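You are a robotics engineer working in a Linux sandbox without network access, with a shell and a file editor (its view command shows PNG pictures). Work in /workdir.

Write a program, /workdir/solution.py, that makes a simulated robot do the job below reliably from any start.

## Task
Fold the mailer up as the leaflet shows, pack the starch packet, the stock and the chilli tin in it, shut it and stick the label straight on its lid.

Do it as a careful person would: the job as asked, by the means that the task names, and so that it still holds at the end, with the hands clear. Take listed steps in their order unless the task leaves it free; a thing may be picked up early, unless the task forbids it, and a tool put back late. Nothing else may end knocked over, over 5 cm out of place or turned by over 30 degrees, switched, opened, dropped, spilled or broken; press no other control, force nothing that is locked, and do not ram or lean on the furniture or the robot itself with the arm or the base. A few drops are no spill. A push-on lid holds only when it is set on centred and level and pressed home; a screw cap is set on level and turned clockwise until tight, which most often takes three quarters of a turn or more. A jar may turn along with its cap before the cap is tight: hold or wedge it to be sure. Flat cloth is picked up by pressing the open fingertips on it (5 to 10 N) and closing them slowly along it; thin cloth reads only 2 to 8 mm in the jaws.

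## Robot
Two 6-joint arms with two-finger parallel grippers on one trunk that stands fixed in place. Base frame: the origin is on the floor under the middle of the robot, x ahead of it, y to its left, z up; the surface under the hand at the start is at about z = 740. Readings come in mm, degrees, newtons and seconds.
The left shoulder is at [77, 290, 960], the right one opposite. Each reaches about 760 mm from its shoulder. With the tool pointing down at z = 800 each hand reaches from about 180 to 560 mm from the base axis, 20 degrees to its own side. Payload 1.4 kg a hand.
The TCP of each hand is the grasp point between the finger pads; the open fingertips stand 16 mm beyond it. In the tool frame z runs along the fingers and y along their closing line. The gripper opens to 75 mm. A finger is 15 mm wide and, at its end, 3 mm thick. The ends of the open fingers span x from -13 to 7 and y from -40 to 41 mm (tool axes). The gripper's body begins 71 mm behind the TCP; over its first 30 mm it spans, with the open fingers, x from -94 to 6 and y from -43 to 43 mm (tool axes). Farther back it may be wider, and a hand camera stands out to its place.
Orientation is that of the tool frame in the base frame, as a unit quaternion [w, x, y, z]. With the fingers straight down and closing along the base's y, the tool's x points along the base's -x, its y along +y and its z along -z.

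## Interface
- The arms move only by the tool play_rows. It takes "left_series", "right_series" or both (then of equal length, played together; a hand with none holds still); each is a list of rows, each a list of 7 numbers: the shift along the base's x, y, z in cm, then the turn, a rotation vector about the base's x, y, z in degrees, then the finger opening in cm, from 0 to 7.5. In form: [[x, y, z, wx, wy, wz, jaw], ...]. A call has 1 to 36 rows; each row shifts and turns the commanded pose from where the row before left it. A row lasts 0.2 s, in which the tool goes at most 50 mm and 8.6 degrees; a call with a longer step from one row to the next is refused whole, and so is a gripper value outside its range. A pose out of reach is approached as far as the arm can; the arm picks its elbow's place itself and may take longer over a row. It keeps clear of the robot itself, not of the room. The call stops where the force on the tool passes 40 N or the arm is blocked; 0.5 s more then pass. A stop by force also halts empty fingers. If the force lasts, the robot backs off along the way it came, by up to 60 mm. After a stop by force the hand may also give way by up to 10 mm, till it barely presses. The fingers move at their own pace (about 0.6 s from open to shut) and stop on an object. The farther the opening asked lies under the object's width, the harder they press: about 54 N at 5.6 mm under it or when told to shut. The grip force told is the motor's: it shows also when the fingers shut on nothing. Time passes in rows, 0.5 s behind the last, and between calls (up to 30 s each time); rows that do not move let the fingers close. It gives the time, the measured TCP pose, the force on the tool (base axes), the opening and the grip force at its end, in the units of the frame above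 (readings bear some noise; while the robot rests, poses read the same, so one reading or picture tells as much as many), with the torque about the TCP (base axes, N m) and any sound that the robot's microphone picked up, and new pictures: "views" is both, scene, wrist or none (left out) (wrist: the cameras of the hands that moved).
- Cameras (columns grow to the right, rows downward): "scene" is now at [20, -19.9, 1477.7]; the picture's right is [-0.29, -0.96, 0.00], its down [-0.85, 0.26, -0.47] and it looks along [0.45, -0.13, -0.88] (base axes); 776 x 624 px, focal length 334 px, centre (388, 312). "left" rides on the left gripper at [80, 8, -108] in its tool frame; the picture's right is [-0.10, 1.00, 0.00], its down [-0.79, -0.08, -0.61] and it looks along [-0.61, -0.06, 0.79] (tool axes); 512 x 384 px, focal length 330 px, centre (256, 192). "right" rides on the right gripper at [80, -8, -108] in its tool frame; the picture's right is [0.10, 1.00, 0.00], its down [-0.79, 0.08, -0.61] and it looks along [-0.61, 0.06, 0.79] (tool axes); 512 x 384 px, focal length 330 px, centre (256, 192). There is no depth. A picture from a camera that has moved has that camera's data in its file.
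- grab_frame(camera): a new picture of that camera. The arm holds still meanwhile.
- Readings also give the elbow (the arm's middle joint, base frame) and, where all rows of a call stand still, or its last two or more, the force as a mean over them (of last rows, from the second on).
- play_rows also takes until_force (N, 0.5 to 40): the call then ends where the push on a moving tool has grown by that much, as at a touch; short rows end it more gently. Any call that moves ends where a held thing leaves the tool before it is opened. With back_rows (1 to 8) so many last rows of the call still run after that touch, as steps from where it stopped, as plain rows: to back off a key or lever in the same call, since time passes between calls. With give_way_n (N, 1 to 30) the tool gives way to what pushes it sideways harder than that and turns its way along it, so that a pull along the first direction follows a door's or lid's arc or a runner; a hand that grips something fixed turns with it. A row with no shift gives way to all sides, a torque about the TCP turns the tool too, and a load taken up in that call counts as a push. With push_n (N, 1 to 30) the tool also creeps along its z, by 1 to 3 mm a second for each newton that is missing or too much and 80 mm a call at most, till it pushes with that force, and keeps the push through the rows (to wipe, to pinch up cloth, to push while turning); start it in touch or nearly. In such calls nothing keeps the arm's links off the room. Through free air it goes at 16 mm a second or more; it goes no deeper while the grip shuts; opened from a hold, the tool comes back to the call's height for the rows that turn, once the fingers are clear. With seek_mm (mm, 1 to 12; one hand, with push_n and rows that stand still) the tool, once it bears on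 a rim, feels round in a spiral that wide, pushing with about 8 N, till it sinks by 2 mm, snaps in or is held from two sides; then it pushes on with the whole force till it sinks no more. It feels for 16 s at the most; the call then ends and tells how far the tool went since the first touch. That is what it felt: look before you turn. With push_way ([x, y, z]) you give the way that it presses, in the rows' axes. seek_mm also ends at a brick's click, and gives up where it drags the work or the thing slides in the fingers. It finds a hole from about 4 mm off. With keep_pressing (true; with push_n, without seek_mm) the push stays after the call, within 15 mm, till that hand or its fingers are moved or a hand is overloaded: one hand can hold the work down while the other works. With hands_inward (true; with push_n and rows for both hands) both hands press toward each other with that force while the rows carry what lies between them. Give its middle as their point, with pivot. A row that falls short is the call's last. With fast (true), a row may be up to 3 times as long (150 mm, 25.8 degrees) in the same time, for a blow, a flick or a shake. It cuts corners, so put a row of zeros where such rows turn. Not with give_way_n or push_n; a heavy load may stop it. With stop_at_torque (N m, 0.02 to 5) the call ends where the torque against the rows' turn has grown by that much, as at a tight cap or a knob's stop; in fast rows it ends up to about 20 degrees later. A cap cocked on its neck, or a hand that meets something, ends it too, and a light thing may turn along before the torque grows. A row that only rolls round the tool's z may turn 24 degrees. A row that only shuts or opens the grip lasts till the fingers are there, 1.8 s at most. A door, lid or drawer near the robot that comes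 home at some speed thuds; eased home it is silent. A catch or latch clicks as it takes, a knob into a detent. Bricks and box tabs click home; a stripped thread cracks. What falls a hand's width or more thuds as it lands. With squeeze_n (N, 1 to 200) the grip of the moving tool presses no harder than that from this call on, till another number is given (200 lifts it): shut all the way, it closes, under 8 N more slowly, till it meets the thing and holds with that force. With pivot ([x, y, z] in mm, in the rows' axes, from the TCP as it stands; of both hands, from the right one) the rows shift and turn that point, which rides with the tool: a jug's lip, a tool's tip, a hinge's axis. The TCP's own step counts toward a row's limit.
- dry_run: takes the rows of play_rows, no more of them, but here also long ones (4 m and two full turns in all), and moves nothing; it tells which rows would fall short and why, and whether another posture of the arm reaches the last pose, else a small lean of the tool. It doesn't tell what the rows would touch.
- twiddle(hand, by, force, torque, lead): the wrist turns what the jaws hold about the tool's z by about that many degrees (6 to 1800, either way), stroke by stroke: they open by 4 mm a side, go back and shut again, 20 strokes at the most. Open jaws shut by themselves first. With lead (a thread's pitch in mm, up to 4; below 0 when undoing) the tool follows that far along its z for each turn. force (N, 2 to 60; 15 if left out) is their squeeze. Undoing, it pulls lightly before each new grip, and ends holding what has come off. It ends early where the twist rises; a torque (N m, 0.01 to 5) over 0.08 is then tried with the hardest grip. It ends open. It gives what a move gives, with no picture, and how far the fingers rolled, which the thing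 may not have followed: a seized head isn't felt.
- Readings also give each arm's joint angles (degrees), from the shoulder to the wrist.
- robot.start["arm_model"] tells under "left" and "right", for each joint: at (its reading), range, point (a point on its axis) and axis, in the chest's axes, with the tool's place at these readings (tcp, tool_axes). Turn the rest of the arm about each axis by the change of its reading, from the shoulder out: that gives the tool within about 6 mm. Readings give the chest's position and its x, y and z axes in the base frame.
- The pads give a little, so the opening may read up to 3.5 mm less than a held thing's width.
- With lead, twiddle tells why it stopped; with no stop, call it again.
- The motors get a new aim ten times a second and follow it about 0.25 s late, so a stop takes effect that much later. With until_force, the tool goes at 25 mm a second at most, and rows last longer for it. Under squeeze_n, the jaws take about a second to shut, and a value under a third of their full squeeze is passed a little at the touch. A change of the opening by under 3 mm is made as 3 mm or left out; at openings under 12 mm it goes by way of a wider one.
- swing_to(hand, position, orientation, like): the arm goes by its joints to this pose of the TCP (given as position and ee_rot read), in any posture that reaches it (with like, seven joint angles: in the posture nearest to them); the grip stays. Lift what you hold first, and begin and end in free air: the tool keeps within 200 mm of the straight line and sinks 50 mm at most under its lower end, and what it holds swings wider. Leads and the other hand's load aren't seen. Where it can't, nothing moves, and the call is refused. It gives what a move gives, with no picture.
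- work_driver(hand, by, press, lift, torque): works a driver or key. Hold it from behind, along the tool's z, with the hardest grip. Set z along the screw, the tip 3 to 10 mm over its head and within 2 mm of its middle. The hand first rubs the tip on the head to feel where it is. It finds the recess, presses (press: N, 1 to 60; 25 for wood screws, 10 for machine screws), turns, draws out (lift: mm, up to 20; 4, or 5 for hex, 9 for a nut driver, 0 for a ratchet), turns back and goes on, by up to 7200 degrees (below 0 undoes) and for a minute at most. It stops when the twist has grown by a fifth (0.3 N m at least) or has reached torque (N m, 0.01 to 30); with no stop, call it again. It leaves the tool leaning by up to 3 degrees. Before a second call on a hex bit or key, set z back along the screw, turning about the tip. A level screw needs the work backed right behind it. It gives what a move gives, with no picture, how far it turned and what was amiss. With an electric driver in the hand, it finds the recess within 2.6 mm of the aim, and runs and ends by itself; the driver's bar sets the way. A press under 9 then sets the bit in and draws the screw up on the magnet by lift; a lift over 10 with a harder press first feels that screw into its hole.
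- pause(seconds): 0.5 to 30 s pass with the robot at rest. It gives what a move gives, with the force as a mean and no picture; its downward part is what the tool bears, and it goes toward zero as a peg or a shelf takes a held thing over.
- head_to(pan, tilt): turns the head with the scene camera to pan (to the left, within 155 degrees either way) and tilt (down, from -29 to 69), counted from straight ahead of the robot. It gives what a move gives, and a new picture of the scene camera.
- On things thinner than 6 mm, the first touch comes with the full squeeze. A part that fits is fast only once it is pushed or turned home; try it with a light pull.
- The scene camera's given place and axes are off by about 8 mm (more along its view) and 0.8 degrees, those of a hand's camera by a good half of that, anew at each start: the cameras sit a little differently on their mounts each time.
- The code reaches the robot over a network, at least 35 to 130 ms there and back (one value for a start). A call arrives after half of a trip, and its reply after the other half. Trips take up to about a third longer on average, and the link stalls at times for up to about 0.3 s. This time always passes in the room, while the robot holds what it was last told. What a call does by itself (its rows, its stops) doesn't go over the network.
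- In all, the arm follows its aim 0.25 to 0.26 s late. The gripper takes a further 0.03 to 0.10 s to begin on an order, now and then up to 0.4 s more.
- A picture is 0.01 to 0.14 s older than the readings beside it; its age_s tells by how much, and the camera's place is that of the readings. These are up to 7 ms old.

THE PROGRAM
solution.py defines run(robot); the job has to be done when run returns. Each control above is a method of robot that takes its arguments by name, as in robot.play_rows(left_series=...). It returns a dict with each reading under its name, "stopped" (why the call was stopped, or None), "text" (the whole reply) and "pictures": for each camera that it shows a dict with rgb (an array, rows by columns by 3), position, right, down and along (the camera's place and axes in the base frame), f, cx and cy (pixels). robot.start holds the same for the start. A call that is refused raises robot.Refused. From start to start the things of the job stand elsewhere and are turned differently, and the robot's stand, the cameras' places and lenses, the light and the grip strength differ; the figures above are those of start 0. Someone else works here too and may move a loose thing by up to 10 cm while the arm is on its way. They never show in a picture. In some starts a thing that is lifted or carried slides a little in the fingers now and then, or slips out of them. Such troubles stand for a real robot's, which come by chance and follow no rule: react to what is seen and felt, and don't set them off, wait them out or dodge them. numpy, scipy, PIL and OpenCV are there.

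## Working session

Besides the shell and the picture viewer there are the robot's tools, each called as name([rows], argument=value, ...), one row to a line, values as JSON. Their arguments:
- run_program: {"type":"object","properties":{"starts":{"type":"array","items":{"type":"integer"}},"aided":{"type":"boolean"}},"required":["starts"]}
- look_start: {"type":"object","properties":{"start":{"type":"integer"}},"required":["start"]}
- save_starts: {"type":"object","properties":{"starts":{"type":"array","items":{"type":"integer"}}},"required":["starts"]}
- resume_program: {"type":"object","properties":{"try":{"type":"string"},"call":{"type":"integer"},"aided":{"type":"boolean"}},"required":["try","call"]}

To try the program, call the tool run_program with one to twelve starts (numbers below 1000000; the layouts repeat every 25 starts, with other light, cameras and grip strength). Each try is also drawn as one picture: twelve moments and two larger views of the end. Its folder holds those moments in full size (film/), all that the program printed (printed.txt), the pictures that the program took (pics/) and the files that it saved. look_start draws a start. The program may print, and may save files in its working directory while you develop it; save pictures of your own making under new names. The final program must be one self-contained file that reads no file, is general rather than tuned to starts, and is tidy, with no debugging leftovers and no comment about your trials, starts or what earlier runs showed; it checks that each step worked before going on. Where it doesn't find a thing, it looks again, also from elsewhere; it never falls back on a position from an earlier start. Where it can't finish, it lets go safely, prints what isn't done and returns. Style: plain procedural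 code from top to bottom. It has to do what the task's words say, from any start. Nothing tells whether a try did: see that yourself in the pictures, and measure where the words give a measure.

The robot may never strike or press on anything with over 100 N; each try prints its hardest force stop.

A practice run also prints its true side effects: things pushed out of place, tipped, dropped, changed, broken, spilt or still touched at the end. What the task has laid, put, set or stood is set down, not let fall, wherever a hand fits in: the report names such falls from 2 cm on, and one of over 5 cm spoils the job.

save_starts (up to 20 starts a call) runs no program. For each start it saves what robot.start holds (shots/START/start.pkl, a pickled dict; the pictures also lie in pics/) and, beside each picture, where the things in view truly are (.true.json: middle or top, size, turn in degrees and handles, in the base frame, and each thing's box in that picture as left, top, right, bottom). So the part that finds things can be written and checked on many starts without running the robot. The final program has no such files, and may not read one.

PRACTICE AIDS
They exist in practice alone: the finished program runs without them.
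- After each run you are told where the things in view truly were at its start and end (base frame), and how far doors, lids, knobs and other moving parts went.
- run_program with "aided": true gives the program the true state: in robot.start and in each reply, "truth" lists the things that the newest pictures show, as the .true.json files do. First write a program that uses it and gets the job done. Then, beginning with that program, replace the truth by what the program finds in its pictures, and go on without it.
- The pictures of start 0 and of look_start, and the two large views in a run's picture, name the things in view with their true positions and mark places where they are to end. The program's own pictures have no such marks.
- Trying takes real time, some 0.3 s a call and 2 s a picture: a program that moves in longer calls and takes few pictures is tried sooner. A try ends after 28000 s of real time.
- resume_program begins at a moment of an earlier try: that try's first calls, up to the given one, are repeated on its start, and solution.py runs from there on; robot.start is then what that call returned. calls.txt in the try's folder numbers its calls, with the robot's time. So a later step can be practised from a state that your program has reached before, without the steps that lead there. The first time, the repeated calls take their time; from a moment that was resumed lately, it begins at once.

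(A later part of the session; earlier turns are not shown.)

run_program(starts=[301,302,304,308,310,224,214], aided=true)

```text
start 301: the program ran to its end; ended at 8 s after 3 calls; force stops 0; side effects: none; picture: runs/098_start301/film.png
truly, at the start (base frame, mm): mailer middle [367.0, 38.0, 741.0], turned -87.0 degrees; starch packet middle [416.0, 452.0, 754.0], turned -77.0 degrees; mailer inside top [371.0, 38.0, 743.0], turned -87.0 degrees; stock middle [504.0, 468.0, 754.0], turned -77.0 degrees; chilli tin middle [327.0, 436.0, 754.0], turned -80.0 degrees; label middle [372.0, -374.0, 815.0], turned -75.0 degrees; label feeder middle [406.0, -364.0, 777.0], turned -75.0 degrees; mailer right inner wall middle [378.0, -191.0, 741.0], turned to 0.0 degrees (shut 90.0, open 0.0); mailer right wall top middle [376.0, -151.0, 741.0], turned to 0.0 degrees (shut 90.0, open 0.0); mailer right outer wall middle [374.0, -112.0, 741.0], turned to 0.0 degrees (shut 90.0, open 0.0); mailer right back ear middle [470.0, -94.0, 741.0], turned to 0.0 degrees (shut 90.0, open 0.0); mailer right front ear middle [277.0, -104.0, 741.0], turned to -0.0 degrees (shut 90.0, open 0.0); mailer right lid wing middle [568.0, -81.0, 741.0], turned to 0.0 degrees (shut 90.0, open 0.0); white goods tray middle [414.0, 452.0, 747.0], turned -80.0 degrees; mailer back wall middle [465.0, 43.0, 741.0], turned to -0.0 degrees (shut 90.0, open 0.0); mailer front wall middle [269.0, 33.0, 741.0], turned to 0.0 degrees (shut 90.0, open 0.0)
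truly, at the end (base frame, mm): mailer middle [367.0, 38.0, 741.0], turned -87.0 degrees; starch packet middle [416.0, 452.0, 754.0], turned -77.0 degrees; mailer inside top [371.0, 38.0, 743.0], turned -87.0 degrees; stock middle [504.0, 468.0, 754.0], turned -77.0 degrees; chilli tin middle [327.0, 436.0, 754.0], turned -80.0 degrees; label middle [372.0, -374.0, 815.0], turned -75.0 degrees; label feeder middle [406.0, -364.0, 777.0], turned -75.0 degrees; white goods tray middle [414.0, 452.0, 747.0], turned -80.0 degrees; mailer left inner wall middle [356.0, 267.0, 741.0], turned to 0.0 degrees (shut 90.0, open 0.0); mailer left wall top middle [357.0, 228.0, 741.0], turned to 0.0 degrees (shut 90.0, open 0.0); mailer left outer wall middle [359.0, 188.0, 741.0], turned to 0.0 degrees (shut 90.0, open 0.0); mailer left front ear middle [264.0, 171.0, 741.0], turned to -0.0 degrees (shut 90.0, open 0.0); mailer right inner wall middle [378.0, -191.0, 741.0], turned to 0.0 degrees (shut 90.0, open 0.0); mailer right wall top middle [376.0, -151.0, 741.0], turned to 0.0 degrees (shut 90.0, open 0.0); mailer left back ear middle [457.0, 180.0, 741.0], turned to 0.0 degrees (shut 90.0, open 0.0); mailer right front ear middle [277.0, -104.0, 741.0], turned to -0.0 degrees (shut 90.0, open 0.0)
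truly, parts that move: mailer right inner wall turns from 90 (shut) to 0 (open) degrees: 0 at the start, 0 to 0 on the way, 0 at the end; mailer right wall top turns from 90 (shut) to 0 (open) degrees: 0 at the start, 0 to 0 on the way, 0 at the end; mailer right outer wall turns from 90 (shut) to 0 (open) degrees: 0 at the start, 0 to 0 on the way, 0 at the end; mailer right back ear turns from 90 (shut) to 0 (open) degrees: 0 at the start, 0 to 0 on the way, 0 at the end; mailer right front ear turns from 90 (shut) to 0 (open) degrees: -0 at the start, -0 to -0 on the way, -0 at the end; mailer right lid wing turns from 90 (shut) to 0 (open) degrees: 0 at the start, 0 to 0 on the way, 0 at the end; mailer back wall turns from 90 (shut) to 0 (open) degrees: -0 at the start, -0 to -0 on the way, -0 at the end; mailer front wall turns from 90 (shut) to 0 (open) degrees: 0 at the start, 0 to 0 on the way, 0 at the end
FAILED pre: KeyError('tries')

start 302: the program ran to its end; ended at 8 s after 3 calls; force stops 0; side effects: none; picture: runs/098_start302/film.png
truly, at the start (base frame, mm): mailer middle [405.0, -50.0, 741.0], turned -97.0 degrees; starch packet middle [488.0, 336.0, 754.0], turned -97.0 degrees; mailer inside top [409.0, -51.0, 743.0], turned -97.0 degrees; stock middle [575.0, 320.0, 754.0], turned -97.0 degrees; chilli tin middle [398.0, 352.0, 754.0], turned -100.0 degrees; label middle [483.0, -454.0, 815.0], turned -75.0 degrees; mailer front wall middle [308.0, -38.0, 741.0], turned to 0.0 degrees (shut 90.0, open 0.0); mailer right front ear middle [292.0, -174.0, 741.0], turned to -0.0 degrees (shut 90.0, open 0.0); mailer right outer wall middle [386.0, -199.0, 741.0], turned to 0.0 degrees (shut 90.0, open 0.0); mailer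 right wall top middle [381.0, -239.0, 741.0], turned to 0.0 degrees (shut 90.0, open 0.0); mailer left front ear middle [327.0, 99.0, 741.0], turned to -0.0 degrees (shut 90.0, open 0.0); mailer right inner wall middle [376.0, -277.0, 741.0], turned to 0.0 degrees (shut 90.0, open 0.0); mailer right back ear middle [483.0, -199.0, 741.0], turned to 0.0 degrees (shut 90.0, open 0.0); mailer back wall middle [502.0, -63.0, 741.0], turned to -0.0 degrees (shut 90.0, open 0.0); mailer left outer wall middle [424.0, 99.0, 741.0], turned to 0.0 degrees (shut 90.0, open 0.0); white goods tray middle [485.0, 337.0, 747.0], turned -100.0 degrees
truly, at the end (base frame, mm): mailer middle [405.0, -50.0, 741.0], turned -97.0 degrees; starch packet middle [488.0, 336.0, 754.0], turned -97.0 degrees; mailer inside top [409.0, -51.0, 743.0], turned -97.0 degrees; stock middle [575.0, 320.0, 754.0], turned -97.0 degrees; chilli tin middle [398.0, 352.0, 754.0], turned -100.0 degrees; label middle [483.0, -454.0, 815.0], turned -75.0 degrees; mailer right inner wall middle [376.0, -277.0, 741.0], turned to 0.0 degrees (shut 90.0, open 0.0); mailer right wall top middle [381.0, -239.0, 741.0], turned to 0.0 degrees (shut 90.0, open 0.0); label feeder middle [517.0, -445.0, 777.0], turned -75.0 degrees; white goods tray middle [485.0, 337.0, 747.0], turned -100.0 degrees; mailer right outer wall middle [386.0, -199.0, 741.0], turned to 0.0 degrees (shut 90.0, open 0.0); mailer right front ear middle [292.0, -174.0, 741.0], turned to -0.0 degrees (shut 90.0, open 0.0); mailer left inner wall middle [434.0, 177.0, 741.0], turned to 0.0 degrees (shut 90.0, open 0.0); mailer right back ear middle [483.0, -199.0, 741.0], turned to 0.0 degrees (shut 90.0, open 0.0); mailer left wall top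 middle [429.0, 138.0, 741.0], turned to 0.0 degrees (shut 90.0, open 0.0); mailer left front ear middle [327.0, 99.0, 741.0], turned to -0.0 degrees (shut 90.0, open 0.0)
truly, parts that move: mailer front wall turns from 90 (shut) to 0 (open) degrees: 0 at the start, 0 to 0 on the way, 0 at the end; mailer right front ear turns from 90 (shut) to 0 (open) degrees: -0 at the start, -0 to -0 on the way, -0 at the end; mailer right outer wall turns from 90 (shut) to 0 (open) degrees: 0 at the start, 0 to 0 on the way, 0 at the end; mailer right wall top turns from 90 (shut) to 0 (open) degrees: 0 at the start, 0 to 0 on the way, 0 at the end; mailer left front ear turns from 90 (shut) to 0 (open) degrees: -0 at the start, -0 to -0 on the way, -0 at the end; mailer right inner wall turns from 90 (shut) to 0 (open) degrees: 0 at the start, 0 to 0 on the way, 0 at the end; mailer right back ear turns from 90 (shut) to 0 (open) degrees: 0 at the start, 0 to 0 on the way, 0 at the end; mailer back wall turns from 90 (shut) to 0 (open) degrees: -0 at the start, -0 to -0 on the way, -0 at the end
FAILED pre: KeyError('tries')

start 304: the program ran to its end; ended at 9 s after 3 calls; force stops 0; side effects: none; picture: runs/098_start304/film.png
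truly, at the start (base frame, mm): mailer middle [412.0, -96.0, 741.0], turned -84.0 degrees; starch packet middle [442.0, 284.0, 754.0], turned -105.0 degrees; mailer inside top [416.0, -96.0, 743.0], turned -84.0 degrees; stock middle [526.0, 256.0, 754.0], turned -105.0 degrees; chilli tin middle [356.0, 313.0, 754.0], turned -108.0 degrees; label middle [427.0, -525.0, 815.0], turned -74.0 degrees; mailer front wall middle [315.0, -107.0, 741.0], turned to 0.0 degrees (shut 90.0, open 0.0); mailer left front ear middle [301.0, 30.0, 741.0], turned to -0.0 degrees (shut 90.0, open 0.0); mailer right front ear middle [332.0, -244.0, 741.0], turned to -0.0 degrees (shut 90.0, open 0.0); mailer left outer wall middle [396.0, 53.0, 741.0], turned to 0.0 degrees (shut 90.0, open 0.0); mailer right outer wall middle [429.0, -245.0, 741.0], turned to 0.0 degrees (shut 90.0, open 0.0); mailer left wall top middle [391.0, 92.0, 741.0], turned to 0.0 degrees (shut 90.0, open 0.0); mailer back wall middle [510.0, -85.0, 741.0], turned to -0.0 degrees (shut 90.0, open 0.0); mailer right wall top middle [434.0, -285.0, 741.0], turned to 0.0 degrees (shut 90.0, open 0.0); white goods tray middle [439.0, 285.0, 747.0], turned -108.0 degrees; mailer left inner wall middle [387.0, 131.0, 741.0], turned to 0.0 degrees (shut 90.0, open 0.0)
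truly, at the end (base frame, mm): mailer middle [412.0, -96.0, 741.0], turned -84.0 degrees; starch packet middle [442.0, 284.0, 754.0], turned -105.0 degrees; mailer inside top [416.0, -96.0, 743.0], turned -84.0 degrees; stock middle [526.0, 256.0, 754.0], turned -105.0 degrees; chilli tin middle [356.0, 313.0, 754.0], turned -108.0 degrees; label middle [427.0, -525.0, 815.0], turned -74.0 degrees; mailer right front ear middle [332.0, -244.0, 741.0], turned to -0.0 degrees (shut 90.0, open 0.0); mailer right inner wall middle [438.0, -324.0, 741.0], turned to 0.0 degrees (shut 90.0, open 0.0); label feeder middle [461.0, -515.0, 777.0], turned -74.0 degrees; mailer right wall top middle [434.0, -285.0, 741.0], turned to 0.0 degrees (shut 90.0, open 0.0); white goods tray middle [439.0, 285.0, 747.0], turned -108.0 degrees; mailer right outer wall middle [429.0, -245.0, 741.0], turned to 0.0 degrees (shut 90.0, open 0.0); mailer front wall middle [315.0, -107.0, 741.0], turned to 0.0 degrees (shut 90.0, open 0.0); mailer right back ear middle [524.0, -222.0, 741.0], turned to 0.0 degrees (shut 90.0, open 0.0); mailer left inner wall middle [387.0, 131.0, 741.0], turned to 0.0 degrees (shut 90.0, open 0.0); mailer left wall top middle [391.0, 92.0, 741.0], turned to 0.0 degrees (shut 90.0, open 0.0)
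truly, parts that move: mailer front wall turns from 90 (shut) to 0 (open) degrees: 0 at the start, 0 to 0 on the way, 0 at the end; mailer left front ear turns from 90 (shut) to 0 (open) degrees: -0 at the start, -0 to -0 on the way, -0 at the end; mailer right front ear turns from 90 (shut) to 0 (open) degrees: -0 at the start, -0 to -0 on the way, -0 at the end; mailer left outer wall turns from 90 (shut) to 0 (open) degrees: 0 at the start, 0 to 0 on the way, 0 at the end; mailer right outer wall turns from 90 (shut) to 0 (open) degrees: 0 at the start, 0 to 0 on the way, 0 at the end; mailer left wall top turns from 90 (shut) to 0 (open) degrees: 0 at the start, 0 to 0 on the way, 0 at the end; mailer back wall turns from 90 (shut) to 0 (open) degrees: -0 at the start, -0 to -0 on the way, -0 at the end; mailer right wall top turns from 90 (shut) to 0 (open) degrees: 0 at the start, 0 to 0 on the way, 0 at the end
FAILED pre: KeyError('tries')

start 308: the program ran to its end; ended at 9 s after 3 calls; force stops 0; side effects: none; picture: runs/098_start308/film.png
truly, at the start (base frame, mm): mailer middle [310.0, 1.0, 741.0], turned -111.0 degrees; starch packet middle [358.0, 434.0, 754.0], turned -91.0 degrees; mailer inside top [314.0, 0.0, 743.0], turned -111.0 degrees; stock middle [446.0, 428.0, 754.0], turned -91.0 degrees; chilli tin middle [267.0, 441.0, 754.0], turned -94.0 degrees; mailer front wall middle [219.0, 36.0, 741.0], turned to 0.0 degrees (shut 90.0, open 0.0); mailer right outer wall middle [256.0, -139.0, 741.0], turned to 0.0 degrees (shut 90.0, open 0.0); mailer right front ear middle [171.0, -93.0, 741.0], turned to -0.0 degrees (shut 90.0, open 0.0); mailer left front ear middle [269.0, 164.0, 741.0], turned to -0.0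 degrees (shut 90.0, open 0.0); mailer back wall middle [402.0, -34.0, 741.0], turned to -0.0 degrees (shut 90.0, open 0.0); mailer left inner wall middle [392.0, 215.0, 741.0], turned to 0.0 degrees (shut 90.0, open 0.0); mailer left wall top middle [378.0, 178.0, 741.0], turned to 0.0 degrees (shut 90.0, open 0.0); mailer right wall top middle [242.0, -176.0, 741.0], turned to 0.0 degrees (shut 90.0, open 0.0); mailer right back ear middle [351.0, -162.0, 741.0], turned to 0.0 degrees (shut 90.0, open 0.0); white goods tray middle [355.0, 435.0, 747.0], turned -94.0 degrees; mailer left outer wall middle [364.0, 141.0, 741.0], turned to 0.0 degrees (shut 90.0, open 0.0)
truly, at the end (base frame, mm): mailer middle [310.0, 1.0, 741.0], turned -111.0 degrees; starch packet middle [358.0, 434.0, 754.0], turned -91.0 degrees; mailer inside top [314.0, 0.0, 743.0], turned -111.0 degrees; stock middle [446.0, 428.0, 754.0], turned -91.0 degrees; chilli tin middle [267.0, 441.0, 754.0], turned -94.0 degrees; label middle [303.0, -432.0, 815.0], turned -66.0 degrees; label feeder middle [336.0, -418.0, 777.0], turned -66.0 degrees; white goods tray middle [355.0, 435.0, 747.0], turned -94.0 degrees; mailer right inner wall middle [228.0, -213.0, 741.0], turned to 0.0 degrees (shut 90.0, open 0.0); mailer left inner wall middle [392.0, 215.0, 741.0], turned to 0.0 degrees (shut 90.0, open 0.0); mailer right wall top middle [242.0, -176.0, 741.0], turned to 0.0 degrees (shut 90.0, open 0.0); mailer left front ear middle [269.0, 164.0, 741.0], turned to -0.0 degrees (shut 90.0, open 0.0); mailer left wall top middle [378.0, 178.0, 741.0], turned to 0.0 degrees (shut 90.0, open 0.0); mailer right back ear middle [351.0, -162.0, 741.0], turned to 0.0 degrees (shut 90.0, open 0.0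); mailer right outer wall middle [256.0, -139.0, 741.0], turned to 0.0 degrees (shut 90.0, open 0.0); mailer right lid wing middle [445.0, -190.0, 741.0], turned to 0.0 degrees (shut 90.0, open 0.0)
truly, parts that move: mailer front wall turns from 90 (shut) to 0 (open) degrees: 0 at the start, 0 to 0 on the way, 0 at the end; mailer right outer wall turns from 90 (shut) to 0 (open) degrees: 0 at the start, 0 to 0 on the way, 0 at the end; mailer right front ear turns from 90 (shut) to 0 (open) degrees: -0 at the start, -0 to -0 on the way, -0 at the end; mailer left front ear turns from 90 (shut) to 0 (open) degrees: -0 at the start, -0 to -0 on the way, -0 at the end; mailer back wall turns from 90 (shut) to 0 (open) degrees: -0 at the start, -0 to -0 on the way, -0 at the end; mailer left inner wall turns from 90 (shut) to 0 (open) degrees: 0 at the start, 0 to 0 on the way, 0 at the end; mailer left wall top turns from 90 (shut) to 0 (open) degrees: 0 at the start, 0 to 0 on the way, 0 at the end; mailer right wall top turns from 90 (shut) to 0 (open) degrees: 0 at the start, 0 to 0 on the way, 0 at the end
FAILED pre: KeyError('tries')

start 310: the program ran to its end; ended at 7 s after 3 calls; force stops 0; side effects: none; picture: runs/098_start310/film.png
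truly, at the start (base frame, mm): mailer middle [437.0, -51.0, 741.0], turned -74.0 degrees; starch packet middle [488.0, 351.0, 754.0], turned -98.0 degrees; mailer inside top [441.0, -50.0, 743.0], turned -74.0 degrees; stock middle [575.0, 333.0, 754.0], turned -98.0 degrees; chilli tin middle [399.0, 369.0, 754.0], turned -101.0 degrees; label middle [410.0, -459.0, 815.0], turned -72.0 degrees; label feeder middle [444.0, -449.0, 777.0], turned -72.0 degrees; mailer right front ear middle [383.0, -210.0, 741.0], turned to -0.0 degrees (shut 90.0, open 0.0); mailer right inner wall middle [502.0, -271.0, 741.0], turned to 0.0 degrees (shut 90.0, open 0.0); white goods tray middle [485.0, 351.0, 747.0], turned -101.0 degrees; mailer right wall top middle [491.0, -233.0, 741.0], turned to 0.0 degrees (shut 90.0, open 0.0); mailer right outer wall middle [480.0, -195.0, 741.0], turned to 0.0 degrees (shut 90.0, open 0.0); mailer left inner wall middle [372.0, 169.0, 741.0], turned to 0.0 degrees (shut 90.0, open 0.0); mailer front wall middle [343.0, -78.0, 741.0], turned to 0.0 degrees (shut 90.0, open 0.0)
truly, at the end (base frame, mm): mailer middle [437.0, -51.0, 741.0], turned -74.0 degrees; starch packet middle [488.0, 351.0, 754.0], turned -98.0 degrees; mailer inside top [441.0, -50.0, 743.0], turned -74.0 degrees; stock middle [575.0, 333.0, 754.0], turned -98.0 degrees; chilli tin middle [399.0, 369.0, 754.0], turned -101.0 degrees; label middle [410.0, -459.0, 815.0], turned -72.0 degrees; label feeder middle [444.0, -449.0, 777.0], turned -72.0 degrees; white goods tray middle [485.0, 351.0, 747.0], turned -101.0 degrees; mailer right front ear middle [383.0, -210.0, 741.0], turned to -0.0 degrees (shut 90.0, open 0.0); mailer left inner wall middle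 [372.0, 169.0, 741.0], turned to 0.0 degrees (shut 90.0, open 0.0); mailer right inner wall middle [502.0, -271.0, 741.0], turned to 0.0 degrees (shut 90.0, open 0.0); mailer right wall top middle [491.0, -233.0, 741.0], turned to 0.0 degrees (shut 90.0, open 0.0); mailer right outer wall middle [480.0, -195.0, 741.0], turned to 0.0 degrees (shut 90.0, open 0.0); mailer left wall top middle [384.0, 131.0, 741.0], turned to 0.0 degrees (shut 90.0, open 0.0); mailer front wall middle [343.0, -78.0, 741.0], turned to 0.0 degrees (shut 90.0, open 0.0); mailer left outer wall middle [395.0, 93.0, 741.0], turned to 0.0 degrees (shut 90.0, open 0.0)
truly, parts that move: mailer right front ear turns from 90 (shut) to 0 (open) degrees: -0 at the start, -0 to -0 on the way, -0 at the end; mailer right inner wall turns from 90 (shut) to 0 (open) degrees: 0 at the start, 0 to 0 on the way, 0 at the end; mailer right wall top turns from 90 (shut) to 0 (open) degrees: 0 at the start, 0 to 0 on the way, 0 at the end; mailer right outer wall turns from 90 (shut) to 0 (open) degrees: 0 at the start, 0 to 0 on the way, 0 at the end; mailer left inner wall turns from 90 (shut) to 0 (open) degrees: 0 at the start, 0 to 0 on the way, 0 at the end; mailer front wall turns from 90 (shut) to 0 (open) degrees: 0 at the start, 0 to 0 on the way, 0 at the end; mailer left wall top turns from 90 (shut) to 0 (open) degrees: 0 at the start, 0 to 0 on the way, 0 at the end; mailer left outer wall turns from 90 (shut) to 0 (open) degrees: 0 at the start, 0 to 0 on the way, 0 at the end
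FAILED pre: KeyError('tries')

start 224: the program ran to its end; ended at 9 s after 3 calls; force stops 0; side effects: none; picture: runs/098_start224/film.png
truly, at the start (base frame, mm): mailer middle [374.0, -1.0, 741.0], turned -65.0 degrees; starch packet middle [444.0, 391.0, 754.0], turned -91.0 degrees; mailer inside top [378.0, 1.0, 743.0], turned -65.0 degrees; stock middle [532.0, 385.0, 754.0], turned -91.0 degrees; chilli tin middle [353.0, 397.0, 754.0], turned -94.0 degrees; label middle [352.0, -352.0, 815.0], turned -60.0 degrees; mailer front wall middle [286.0, -42.0, 741.0], turned to 0.0 degrees (shut 90.0, open 0.0); mailer left front ear middle [229.0, 83.0, 741.0], turned to -0.0 degrees (shut 90.0, open 0.0); mailer right front ear middle [345.0, -167.0, 741.0], turned to -0.0 degrees (shut 90.0, open 0.0); mailer left outer wall middle [311.0, 135.0, 741.0], turned to 0.0 degrees (shut 90.0, open 0.0); mailer right outer wall middle [438.0, -137.0, 741.0], turned to 0.0 degrees (shut 90.0, open 0.0); mailer left wall top middle [294.0, 171.0, 741.0], turned to 0.0 degrees (shut 90.0, open 0.0); mailer back wall middle [463.0, 40.0, 741.0], turned to -0.0 degrees (shut 90.0, open 0.0); mailer right wall top middle [455.0, -173.0, 741.0], turned to 0.0 degrees (shut 90.0, open 0.0); mailer left inner wall middle [277.0, 206.0, 741.0], turned to 0.0 degrees (shut 90.0, open 0.0); mailer left back ear middle [404.0, 165.0, 741.0], turned to 0.0 degrees (shut 90.0, open 0.0)
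truly, at the end (base frame, mm): mailer middle [374.0, -1.0, 741.0], turned -65.0 degrees; starch packet middle [444.0, 391.0, 754.0], turned -91.0 degrees; mailer inside top [378.0, 1.0, 743.0], turned -65.0 degrees; stock middle [532.0, 385.0, 754.0], turned -91.0 degrees; chilli tin middle [353.0, 397.0, 754.0], turned -94.0 degrees; label middle [352.0, -352.0, 815.0], turned -60.0 degrees; label feeder middle [383.0, -334.0, 777.0], turned -60.0 degrees; white goods tray middle [441.0, 391.0, 747.0], turned -94.0 degrees; mailer left inner wall middle [277.0, 206.0, 741.0], turned to 0.0 degrees (shut 90.0, open 0.0); mailer left wall top middle [294.0, 171.0, 741.0], turned to 0.0 degrees (shut 90.0, open 0.0); mailer right front ear middle [345.0, -167.0, 741.0], turned to -0.0 degrees (shut 90.0, open 0.0); mailer left back ear middle [404.0, 165.0, 741.0], turned to 0.0 degrees (shut 90.0, open 0.0); mailer left outer wall middle [311.0, 135.0, 741.0], turned to 0.0 degrees (shut 90.0, open 0.0); mailer right inner wall middle [471.0, -209.0, 741.0], turned to 0.0 degrees (shut 90.0, open 0.0); mailer right wall top middle [455.0, -173.0, 741.0], turned to 0.0 degrees (shut 90.0, open 0.0); mailer left lid wing middle [496.0, 198.0, 741.0], turned to 0.0 degrees (shut 90.0, open 0.0)
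truly, parts that move: mailer front wall turns from 90 (shut) to 0 (open) degrees: 0 at the start, 0 to 0 on the way, 0 at the end; mailer left front ear turns from 90 (shut) to 0 (open) degrees: -0 at the start, -0 to -0 on the way, -0 at the end; mailer right front ear turns from 90 (shut) to 0 (open) degrees: -0 at the start, -0 to -0 on the way, -0 at the end; mailer left outer wall turns from 90 (shut) to 0 (open) degrees: 0 at the start, 0 to 0 on the way, 0 at the end; mailer right outer wall turns from 90 (shut) to 0 (open) degrees: 0 at the start, 0 to 0 on the way, 0 at the end; mailer left wall top turns from 90 (shut) to 0 (open) degrees: 0 at the start, 0 to 0 on the way, 0 at the end; mailer back wall turns from 90 (shut) to 0 (open) degrees: -0 at the start, -0 to -0 on the way, -0 at the end; mailer right wall top turns from 90 (shut) to 0 (open) degrees: 0 at the start, 0 to 0 on the way, 0 at the end
FAILED pre: KeyError('tries')

start 214: the program ran to its end; ended at 8 s after 3 calls; force stops 0; side effects: none; picture: runs/098_start214/film.png
truly, at the start (base frame, mm): mailer middle [416.0, 91.0, 741.0], turned -74.0 degrees; starch packet middle [448.0, 485.0, 754.0], turned -95.0 degrees; mailer inside top [420.0, 93.0, 743.0], turned -74.0 degrees; stock middle [537.0, 473.0, 754.0], turned -95.0 degrees; chilli tin middle [358.0, 498.0, 754.0], turned -98.0 degrees; label middle [460.0, -298.0, 815.0], turned -54.0 degrees; label feeder middle [489.0, -278.0, 777.0], turned -54.0 degrees; mailer right inner wall middle [481.0, -128.0, 741.0], turned to 0.0 degrees (shut 90.0, open 0.0); mailer right wall top middle [470.0, -91.0, 741.0], turned to 0.0 degrees (shut 90.0, open 0.0); mailer right front ear middle [363.0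, -68.0, 741.0], turned to -0.0 degrees (shut 90.0, open 0.0); mailer right outer wall middle [459.0, -52.0, 741.0], turned to 0.0 degrees (shut 90.0, open 0.0); mailer right back ear middle [548.0, -13.0, 741.0], turned to 0.0 degrees (shut 90.0, open 0.0); white goods tray middle [445.0, 486.0, 747.0], turned -98.0 degrees; mailer left inner wall middle [351.0, 311.0, 741.0], turned to 0.0 degrees (shut 90.0, open 0.0); mailer front wall middle [323.0, 64.0, 741.0], turned to 0.0 degrees (shut 90.0, open 0.0); mailer left wall top middle [363.0, 274.0, 741.0], turned to 0.0 degrees (shut 90.0, open 0.0)
truly, at the end (base frame, mm): mailer middle [416.0, 91.0, 741.0], turned -74.0 degrees; starch packet middle [448.0, 485.0, 754.0], turned -95.0 degrees; mailer inside top [420.0, 93.0, 743.0], turned -74.0 degrees; stock middle [537.0, 473.0, 754.0], turned -95.0 degrees; chilli tin middle [358.0, 498.0, 754.0], turned -98.0 degrees; label middle [460.0, -298.0, 815.0], turned -54.0 degrees; mailer left inner wall middle [351.0, 311.0, 741.0], turned to 0.0 degrees (shut 90.0, open 0.0); mailer left wall top middle [363.0, 274.0, 741.0], turned to 0.0 degrees (shut 90.0, open 0.0); mailer left outer wall middle [374.0, 235.0, 741.0], turned to 0.0 degrees (shut 90.0, open 0.0); white goods tray middle [445.0, 486.0, 747.0], turned -98.0 degrees; label feeder middle [489.0, -278.0, 777.0], turned -54.0 degrees; mailer left front ear middle [285.0, 196.0, 741.0], turned to -0.0 degrees (shut 90.0, open 0.0); mailer left back ear middle [470.0, 251.0, 741.0], turned to 0.0 degrees (shut 90.0, open 0.0); mailer left lid wing middle [566.0, 271.0, 741.0], turned to 0.0 degrees (shut 90.0, open 0.0); mailer right inner wall middle [481.0, -128.0, 741.0], turned to 0.0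 degrees (shut 90.0, open 0.0); mailer front wall middle [323.0, 64.0, 741.0], turned to 0.0 degrees (shut 90.0, open 0.0)
truly, parts that move: mailer right inner wall turns from 90 (shut) to 0 (open) degrees: 0 at the start, 0 to 0 on the way, 0 at the end; mailer right wall top turns from 90 (shut) to 0 (open) degrees: 0 at the start, 0 to 0 on the way, 0 at the end; mailer right front ear turns from 90 (shut) to 0 (open) degrees: -0 at the start, -0 to -0 on the way, -0 at the end; mailer right outer wall turns from 90 (shut) to 0 (open) degrees: 0 at the start, 0 to 0 on the way, 0 at the end; mailer right back ear turns from 90 (shut) to 0 (open) degrees: 0 at the start, 0 to 0 on the way, 0 at the end; mailer left inner wall turns from 90 (shut) to 0 (open) degrees: 0 at the start, 0 to 0 on the way, 0 at the end; mailer front wall turns from 90 (shut) to 0 (open) degrees: 0 at the start, 0 to 0 on the way, 0 at the end; mailer left wall top turns from 90 (shut) to 0 (open) degrees: 0 at the start, 0 to 0 on the way, 0 at the end
FAILED pre: KeyError('tries')
```

```bash
cd /workdir; for d in runs/098_*; do echo $d; grep WAY $d/dbg.txt | sed 's/  */ /g'; done
```

```text
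runs/098_start214
runs/098_start224
runs/098_start301
runs/098_start302
runs/098_start304
runs/098_start308
runs/098_start310
```

```bash
cd /workdir; ls src; cat /tmp/pre.py; cat src/p8.py
```

```text
build.py
dev.py
m.py
o.sh
off.py
p1.py
p2.py
p3.py
p4.py
p5.py
p6.py
p7.py
p8.py
p9.py
v.py
ve.py
survey()
def aim(label, along, up, jaw, lean, slant=0):
    R = spin(2, label[1] + slant) @ tool(-90, lean)
    return label[0] + spin(2, label[1]) @ [along, 0, up] - R @ (TIP - [0, jaw / 2, 0]), R, jaw, NO_PUSH
label = close_in(RIGHT, find_label, lambda label: aim(label, -92, 40, 72, 25,-10))
t=np.c_[S['room'][120:190,65::-1]<0,np.ones(70,bool)]; edge=np.percentile(-440-4*t.argmax(1),30)
dbg('   WAY label',label,edge)
for way in ((42,-30),(42,-22),(42,-14),(45,-8),(42,0),(55,0)):
    c, s = cos_sin(way[0]); depth = 5 + 12.5 * c / s; jaw = (depth + 14) / s
    try:
        move({RIGHT: [aim(label, -80, 14, jaw, *way), aim(label, -66, -depth, jaw, *way)]}, 15, rest=2); res='ok'
    except Trouble as e: res=str(e)[:70]
    a=aim(label,-66,-10,0,*way); P=forward(RIGHT,joints_for(RIGHT,a))[2]
    dbg('   WAY',way,'gap %.0f'%(P[:,1].min()-edge),'now',(forward(RIGHT,inverse(RIGHT,*read_pose(RIGHT)))[2][3:5,1]-edge).round(),tip_error(RIGHT).round(),np.round(S['reply']['right_wrist_force']),res)
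    move({RIGHT: [aim(label, -80, 14, jaw, 42,-22)]},15)
    if res!='ok': break


# ---------------------------------------------------------------- lid

def bend_wing(side):
    """Pinches a wing and rolls it forward, which breaks its stiff crease."""
    def aim(a, jaw=0):
        c, s = cos_sin(a)
        return pose(side, [61.5 - 34 * s, 102 + 34 * c, 138], spin(2, a) @ tool(-90, 55, -90), jaw, frame=lid_frame())

    wing, now = ('wing', side), angle(('wing', side))
    if now > 25:
        return
    move({side: rise(side, 170) + [pose(side, [0, 290, 190], tool(-40, 35, -90), 44), backed(aim(now, 44), 90), backed(aim(now, 44), 60)]}, free=True)
    move({side: [aim(now, 44)] + [aim(now)] * 4}, 14, squeeze_n=200)
    require(holds_card(side), 'the fingers missed a wing')
    move({side: [aim(a) for a in np.linspace(now, 90, 7)]}, 10, rest=2)
    move({side: [aim(a) for a in (70, 50)]}, 12)
    let_go(side, 44, 75)
    move({side: [raised(S['aim'][side], 25)]}, free=True, views='both')
    observe({wing: (42, 10), 'lid': (angle('lid'), 4)}, {wing: (5, 10), 'lid': (angle('lid'), 4)})
    require(angle(wing) > 25, 'a wing does not bend')


def wing_tool(side):
    """The left hand keeps its camera on top, so that its fingers stay below the tuck flap."""
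    return tool(90 * side, 60, -90)


def wing_aim(side, a, jaw, force=0, gap=3, r=42):
    """Jaws from the side; the front finger is outside a wing at angle a, the other one behind the lid."""
    c, s = cos_sin(a)
    return pose(side, [61.5 - r * s + gap * c, 102 + r * c + gap * s, 138], wing_tool(side), jaw, side, [-force * c, -force * s, 0], lid_frame())


def squeeze_wing(side):
    """Sweeps a wing in and squeezes it flat against the lid, so that it springs back to a little past square."""
    bend_wing(side)
    now = min(angle(('wing', side)), 95)
    start = wing_aim(side, now, 60, 0, 24)
    move({side: rise(side, 170) + [pose(side, [0, 300, 180], tool(15 * side, 35, -90), 60)] * (side == LEFT) + [backed(start, 120), backed(start, 65)]}, free=True)
    move({side: [start, wing_aim(side, now, 60, 0, 10)]}, 12)
    stages = [(45, 60, 1.5), (70, 60, 2), (90, 60, 2.5), (110, 56, 3), (130, 46, 3)]
    move({side: [wing_aim(side, *stage) for stage in stages if stage[0] > now]}, 7)
    keep_up(side)
    shut = pose(side, [58.5, 64, 138], wing_tool(side), 0, frame=lid_frame())
    move({side: [wing_aim(side, 150, 34, 2), wing_aim(side, 165, 22, 1)] + [shut] * 5}, 7, squeeze_n=200)
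    require(3.5 < opening(side) < 12, 'the fingers missed a wing')
    S['mailer'][slot(('wing', side))] = 172


def hold_lid():
    """The left hand takes the lid by its folded wing, while the right one holds the mailer."""
    if LEFT in S['holds']:
        return
    if RIGHT not in S['holds']:
        hold_side_wall(RIGHT)
    carry([RIGHT], roomy_place(368, 0, [0], rear=65, left=116, right=116))
    hold(RIGHT, 12)
    look()
    squeeze_wing(LEFT)
    let_go(RIGHT, 40, 70)
    S['holds'] = {LEFT: S['aim'][LEFT]}
    move({RIGHT: rise(RIGHT)})
    look({'lid': (angle('lid'), 4)})


def fold_right_wing():
    def aim(u, v, z, jaw):
        return pose(RIGHT, [u, v, z], wing_tool(RIGHT), jaw, 1, frame=lid_frame())

    hold_lid()
    squeeze_wing(RIGHT)
    S['reply'] = S['robot'].pause(seconds=2)
    move({RIGHT: [aim(65, 64, 138, jaw) for jaw in (14, 28, 42, 56, 70, 70)] + [aim(70, 110, 163, 72), aim(70, 210, 188, 72)]}, 14)
    look({('wing', RIGHT): (96, 8)}, {('wing', RIGHT): (40, 25)})
    require(angle(('wing', RIGHT)) > 88, 'the right wing does not stay in')


def bend_tuck():
    """Pinches the tuck flap and rolls it forward, which breaks its stiff crease."""
    def aim(a, jaw=0):
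        c, s = cos_sin(a)
        return pose(RIGHT, [61.5 - 28 * s, 55, 194.5 + 28 * c], spin(1, -a) @ tool(-90, 45, -90), jaw, frame=lid_frame())

    hold_lid()
    now = angle('tuck')
    move({RIGHT: [pose(RIGHT, [30, 220, 260], tool(-45, 45, -90), 50), backed(aim(now, 50), 100)]}, free=True)
    move({RIGHT: [aim(now, 50)] + [aim(now)] * 4}, 14, squeeze_n=200)
    require(holds_card(RIGHT), 'the fingers missed the tuck flap')
    move({RIGHT: [aim(a) for a in np.linspace(now, 86, 7)]}, 8)
    keep_up(RIGHT)
    move({RIGHT: [aim(a) for a in (75, 60, 48)]}, 12)
    require(holds_card(RIGHT), 'the tuck flap has slipped from the fingers')
    S['mailer'][slot('tuck')] = 42
    let_go(RIGHT, 44, 110)


def gape():
    return 180 - angle('back') - angle('lid')


def tuck_aim(a, forward, jaw, force=0, gap=2, r=43):
    """The lower finger on the tuck flap, which is bent by a."""
    (lid_c, lid_s), (c, s) = cos_sin(gape()), cos_sin(a + 90 - gape())
    point = [61.5 - 120 * lid_c - r * s + gap * c, 40, 74.5 + 120 * lid_s + r * c + gap * s]
    return pose(RIGHT, point, spin(1, -forward) @ tool(-90, 30, -90), jaw, -1, [-force * c, 0, -force * s])


def corner_aim(a, r=45):
    """Jaws round the lid's front edge: one finger holds the tuck flap in, the other lies on the lid."""
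    aim = tuck_aim(a, a / 2 - gape(), 2 * r * cos_sin(90 - a / 2)[1] + 3, r=r)
    return (*aim[:3], mailer_frame()[1] @ spin(1, gape() - a / 2) @ [0, 0, -2.5])


def lid_aim(gape, forward, jaw, force=0, gap=1.5):
    """The upper finger on the lid, near its front edge."""
    c, s = cos_sin(gape)
    return pose(RIGHT, [61.5 - 90 * c + gap * s, 40, 74.5 + 90 * s + gap * c], spin(1, -forward) @ tool(-90, 30, -90), jaw, 1, [-force * s, 0, -force * c])


def fold_tuck_under():
    """The left hand leans the lid forward and bears against the right one, which bends the tuck flap under it and grips both."""
    def push(aims, speed, tuck):
        move({RIGHT: aims, LEFT: [(*leaned[:3], leaned[3] - aim[3] * [1, 1, 0]) for aim in aims]}, speed, rest=1, views='both')
        observe({'lid': (angle('lid') + 1, 4), 'tuck': (tuck, 10)}, shift=10, in_hand=True)

    held, now = S['aim'][LEFT], min(angle('tuck'), 70)
    move({LEFT: [swung(held, [61.5, 0, 74.5], [0, -a, 0], 6) for a in np.linspace(0, gape() - 47, 6)],
          RIGHT: [pose(RIGHT, [0, 200, 280], tool(-80, 35, -90), 70)]}, 9, views='both')
    observe({'lid': (43, 5)}, shift=10, in_hand=True)
    leaned = S['holds'][LEFT] = S['aim'][LEFT]
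    move({RIGHT: [tuck_aim(now, 10, 70, 0, 65), tuck_aim(now, 10, 70, 0, 35)]}, free=True)
    move({RIGHT: [tuck_aim(now, 10, 70)]}, 8)
    push([tuck_aim(a, np.interp(a, [50, 115], [10, 20]), np.interp(a, [90, 115], [70, 58]), np.interp(a, [45, 90], [0, 5])) for a in np.arange(now, 116, 7)], 7, 105)
    for a in (114, 120, 126, 132):
        push([corner_aim(a)] * 2, 5, 109)
        if angle('tuck') > 108:
            break
    require(angle('tuck') > 104, 'the tuck flap does not come under the lid')


def tuck_lid_in():
    """The right hand takes lid and tuck flap down until the flap is inside the front wall."""
    hold_lid()
    fold_tuck_under()
    held = S['holds'].pop(LEFT)
    move({LEFT: [backed(held, far, jaw) for far, jaw in ((0, 10), (5, 24), (20, 36), (45, 44), (100, 44))]}, 10, views='both')
    observe({'lid': (angle('lid'), 5), 'tuck': (angle('tuck'), 6), ('wing', LEFT): (104, 5)}, shift=8, in_hand=True)
    (p, R), jaw, start = measured(RIGHT), S['aim'][RIGHT][2], gape()
    move({RIGHT: [swung((p, R, jaw), [61.5, 0, 74.5], [0, -a, 0], 2.5) for a in np.linspace(0, start - 21, 6)]}, 5, rest=1)
    move({RIGHT: [lid_aim(20, 28, 50, 2), lid_aim(19, 10, 64, 2), lid_aim(18, 0, 72, 2)]}, 6)


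def press_lid():
    if S['tries']:
        move({RIGHT: [lid_aim(gape(), 0, 72, 0, 60)]}, free=True)
        move({RIGHT: [lid_aim(gape(), 0, 72)]}, 10)
    move({RIGHT: [lid_aim(8, -5, 72, 3), lid_aim(0, -8, 72, 5)] + [lid_aim(0, -8, 72, 12)] * 8 + [lid_aim(0, -8, 72)]}, 4)
    move({RIGHT: [lid_aim(0, -8, 72, 0, 60)]}, 15)
    look({'lid': (90, 3), 'tuck': (90, 2)}, {'lid': (75, 8), 'tuck': (99, 3)}, {'lid': (55, 10), 'tuck': (65, 10)})
    require(angle('lid') > 85, 'the lid does not stay shut')


# ---------------------------------------------------------------- label

LABEL = block(95, 66, 0)
LID_TOP, LABEL_V = 76.0, -15.0


def white(view):
    """Where the picture is bright and neither card nor wood."""
    foreign, green = foreign_mask(view['rgb'], S['warm'][view['camera']]), view['rgb'][..., 1]
    brightest = cv2.dilate(cv2.blur(green, (3, 3)), np.ones((21, 21), np.uint8))
    return foreign * (green > np.maximum(0.65 * np.median(green[foreign == 0]), 0.64 * brightest)).astype(np.uint8)


def find_label(middle=(400, -400, TABLE + 75), extent=(440, 520)):
    """Middle and heading of a white rectangle of the label's size on a level area, or None."""
    for view in fresh_views()[::-1]:
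        sheet = flattened(view, 255 * white(view), (middle, np.eye(3)), *extent) > 127
        sheet = cv2.morphologyEx(sheet.astype(np.uint8), cv2.MORPH_CLOSE, np.ones((5, 5), np.uint8))
        sheet = cv2.morphologyEx(cv2.fillPoly(sheet, patches(sheet), 1), cv2.MORPH_OPEN, cv2.getStructuringElement(cv2.MORPH_ELLIPSE, (15, 15)))
        for cells in patches(sheet):
            points = middle + np.c_[cells[:, ::-1] - np.subtract(extent, 1) / 2, np.zeros(len(cells))]
            centre, heading, length, width = footprint(view, project(view, points), middle[2])
            if abs(length - 94) < 9 and abs(width - 65) < 7 and cv2.contourArea(cells) > 0.8 * length * width:
                return centre, heading
    return None


def label_on_lid():
    return find_label(mailer_frame()[0] + LID_TOP * UP, (220, 220))


def turn_mailer():
    """Turns the shut mailer to the left, where the right wrist can lay the label along it."""
    goal = roomy_place(395, -5, [32], rear=65, left=116, right=116)
    for strokes in range(5):
        start = place_of(S['mailer'])
        if (np.abs(start - goal) < np.multiply([18, 25, 5], 1 + strokes / 4)).all():
            return
        drag(np.array([start, (start + goal) / 2, goal]), [0, 92, LID_TOP + 1], 7)
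    raise Trouble('the mailer does not slide into place')


def take_label():
    """Pinches the end that stands out of the feeder, aslant where the arm needs it, and peels the label off."""
    def aim(label, along, up, jaw, lean, slant=0):
        R = spin(2, label[1] + slant) @ tool(-90, lean)
        return label[0] + spin(2, label[1]) @ [along, 0, up] - R @ (TIP - [0, jaw / 2, 0]), R, jaw, NO_PUSH

    def ease(way):
        outermost = forward(RIGHT, joints_for(RIGHT, aim(label, -66, -10, 0, *way)))[2][:, 1].min()
        return min(0, leeway(RIGHT, aim(label, -45, 0, 0, *way)) - 4, (outermost - table_edge - 76) / 3)

    label = close_in(RIGHT, find_label, lambda label: aim(label, -92, 40, 72, 25))
    table_edge = np.percentile(4 * (S['room'][120:190] > 0).argmax(1) - 700, 20)  # a wall may stand there
    way = max(((55, 0), (50, 0), (45, 0), (45, -8), (45, 8), (42, -14), (42, 14), (38, 14)), key=ease)
    c, s = cos_sin(way[0])
    depth = 5 + 12.5 * c / s
    jaw = (depth + 14) / s
    move({RIGHT: [aim(label, -80, 14, jaw, *way), aim(label, -66, -depth, jaw, *way)]}, 15, free=True)
    move({RIGHT: [aim(label, -35, -depth, jaw, *way)]}, 8, rest=1)
    keep_up(RIGHT, 9)
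    move({RIGHT: [aim(label, -35, 2 - share * depth, share * jaw, *way) for share in (0.8, 0.6, 0.4, 0, 0, 0, 0)]}, squeeze_n=200)
    S['label'] = np.array([[0, 1, 0], [0, 0, 1], [1, 0, 0]]) @ spin(2, -way[1])
    move({RIGHT: [aim(label, along, up, 0, *way) for along, up in ((-39, 20), (-43, 50), (-43, 110))]}, 7)


def held_label():
    """Frame of the label in the right hand, as the left hand's camera sees it, or None."""
    view, (p, R) = plain_view(LEFT), measured(RIGHT)
    axes = R @ S['label'] @ spin(1, 8)
    expected = p + R @ TIP + 31 * axes[:, 0], axes
    middle = project(view, expected[0])
    fits = [fit_outline(view, pixels, LABEL, expected, [6, 6, 4, 4, 5, 4]) for pixels in patches(white(view)) if np.linalg.norm(pixels.mean(0) - middle) < 60]
    misfit, frame = min(fits, key=lambda fit: fit[0], default=(np.inf, None))
    return frame if misfit < 5 else None


def presser(u, z, R, jaw, force=0):
    return pose(LEFT, [u, LABEL_V, LID_TOP + z], R, jaw, 0, -force * UP)


def lay_label():
    """The right hand lays the label's far end on the lid and lowers the rest; the left one holds it while the right one lets go."""
    def hover(u, v, z, slope):
        return pose(RIGHT, [u, -v, z], MIRROR @ spin(1, slope) @ S['label'].T @ MIRROR, 0)

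    def layer(slope):
        c, s = cos_sin(slope)
        return origin + axes @ [49 - length * c, LABEL_V + offset, LID_TOP - 3 + length * s] - R @ TIP, R, 0, NO_PUSH

    if S['label'] is None:
        if label_on_lid():
            return
        take_label()
    slope = next((slope for slope in (30, 35, 40) if leeway(RIGHT, hover(-50, LABEL_V, 84, slope)) > 6), 45) + 25 * abs(S['label'][0, 0])
    move({RIGHT: [hover(40, -220, 190, 45), hover(-19, LABEL_V, 160, slope)], LEFT: [pose(LEFT, [10, 75, 200], tool(-90, 3, -90), 74)]}, 25, free=True, views='both')
    observe()
    label = held_label()
    if not label:
        S['label'] = None
        raise Trouble('the label is not in the fingers')
    (origin, axes), (p, R) = mailer_frame(), measured(RIGHT)
    twist = np.degrees(np.arctan2(*(axes.T @ label[1][:, 0])[1::-1]))
    skew = spin(2, np.clip(twist / 2, -3.5, 3.5) - twist)  # a curled label looks more askew than it is
    span = axes.T @ skew @ (label[0] + 47.5 * label[1][:, 0] - p - R @ TIP)
    R, length, offset, slope = skew @ R, np.clip(np.hypot(span[0], span[2]), 78, 91), -span[1], np.degrees(np.arctan2(-span[2], span[0]))
    move({RIGHT: [raised(layer(slope), 14)]}, 12, free=True)
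    move({RIGHT: [layer(a) for a in (slope, slope, 26, 16, 10, 6)]}, 5, rest=1)
    sideways = tool(-90, 25, -90)
    move({LEFT: [presser(28, 55, sideways, 24), presser(28, 20, sideways, 24)]}, 20, free=True)
    move({LEFT: [presser(28, 0, sideways, 24), presser(28, 0, sideways, 24, 7)]}, 5, rest=1)
    laid, S['label'] = layer(6), None
    move({RIGHT: [(laid[0] + jaw / 2 * R[:, 1] * np.sign(R[2, 1]) - back * axes[:, 0], R, jaw, NO_PUSH)
                  for jaw, back in ((6, 0), (14, 0), (16, 0), (16, 0), (16, 12), (16, 40))]}, 4)
    move({RIGHT: rise(RIGHT, 160) + [park(RIGHT)], LEFT: [presser(28, 0, sideways, 24, 7)]})
    move({LEFT: [presser(28, 0, sideways, 24), presser(28, 25, sideways, 24)]}, 15)


def press_label():
    move({LEFT: rise(LEFT, 115) + [presser(20, 25, tool(0, 5), 48)]}, 20, free=True)
    for u in (8, -15, -38, 40):
        move({LEFT: [presser(u, z, tool(0, 5), 48, force) for z, force in ((16, 0), (0, 0), (0, 8), (0, 8), (0, 0), (16, 0))]}, 8)
    look()
    label = label_on_lid()
    require(label and abs(label[1] - S['mailer'][5]) < 7, 'the label does not lie straight on the lid')
```

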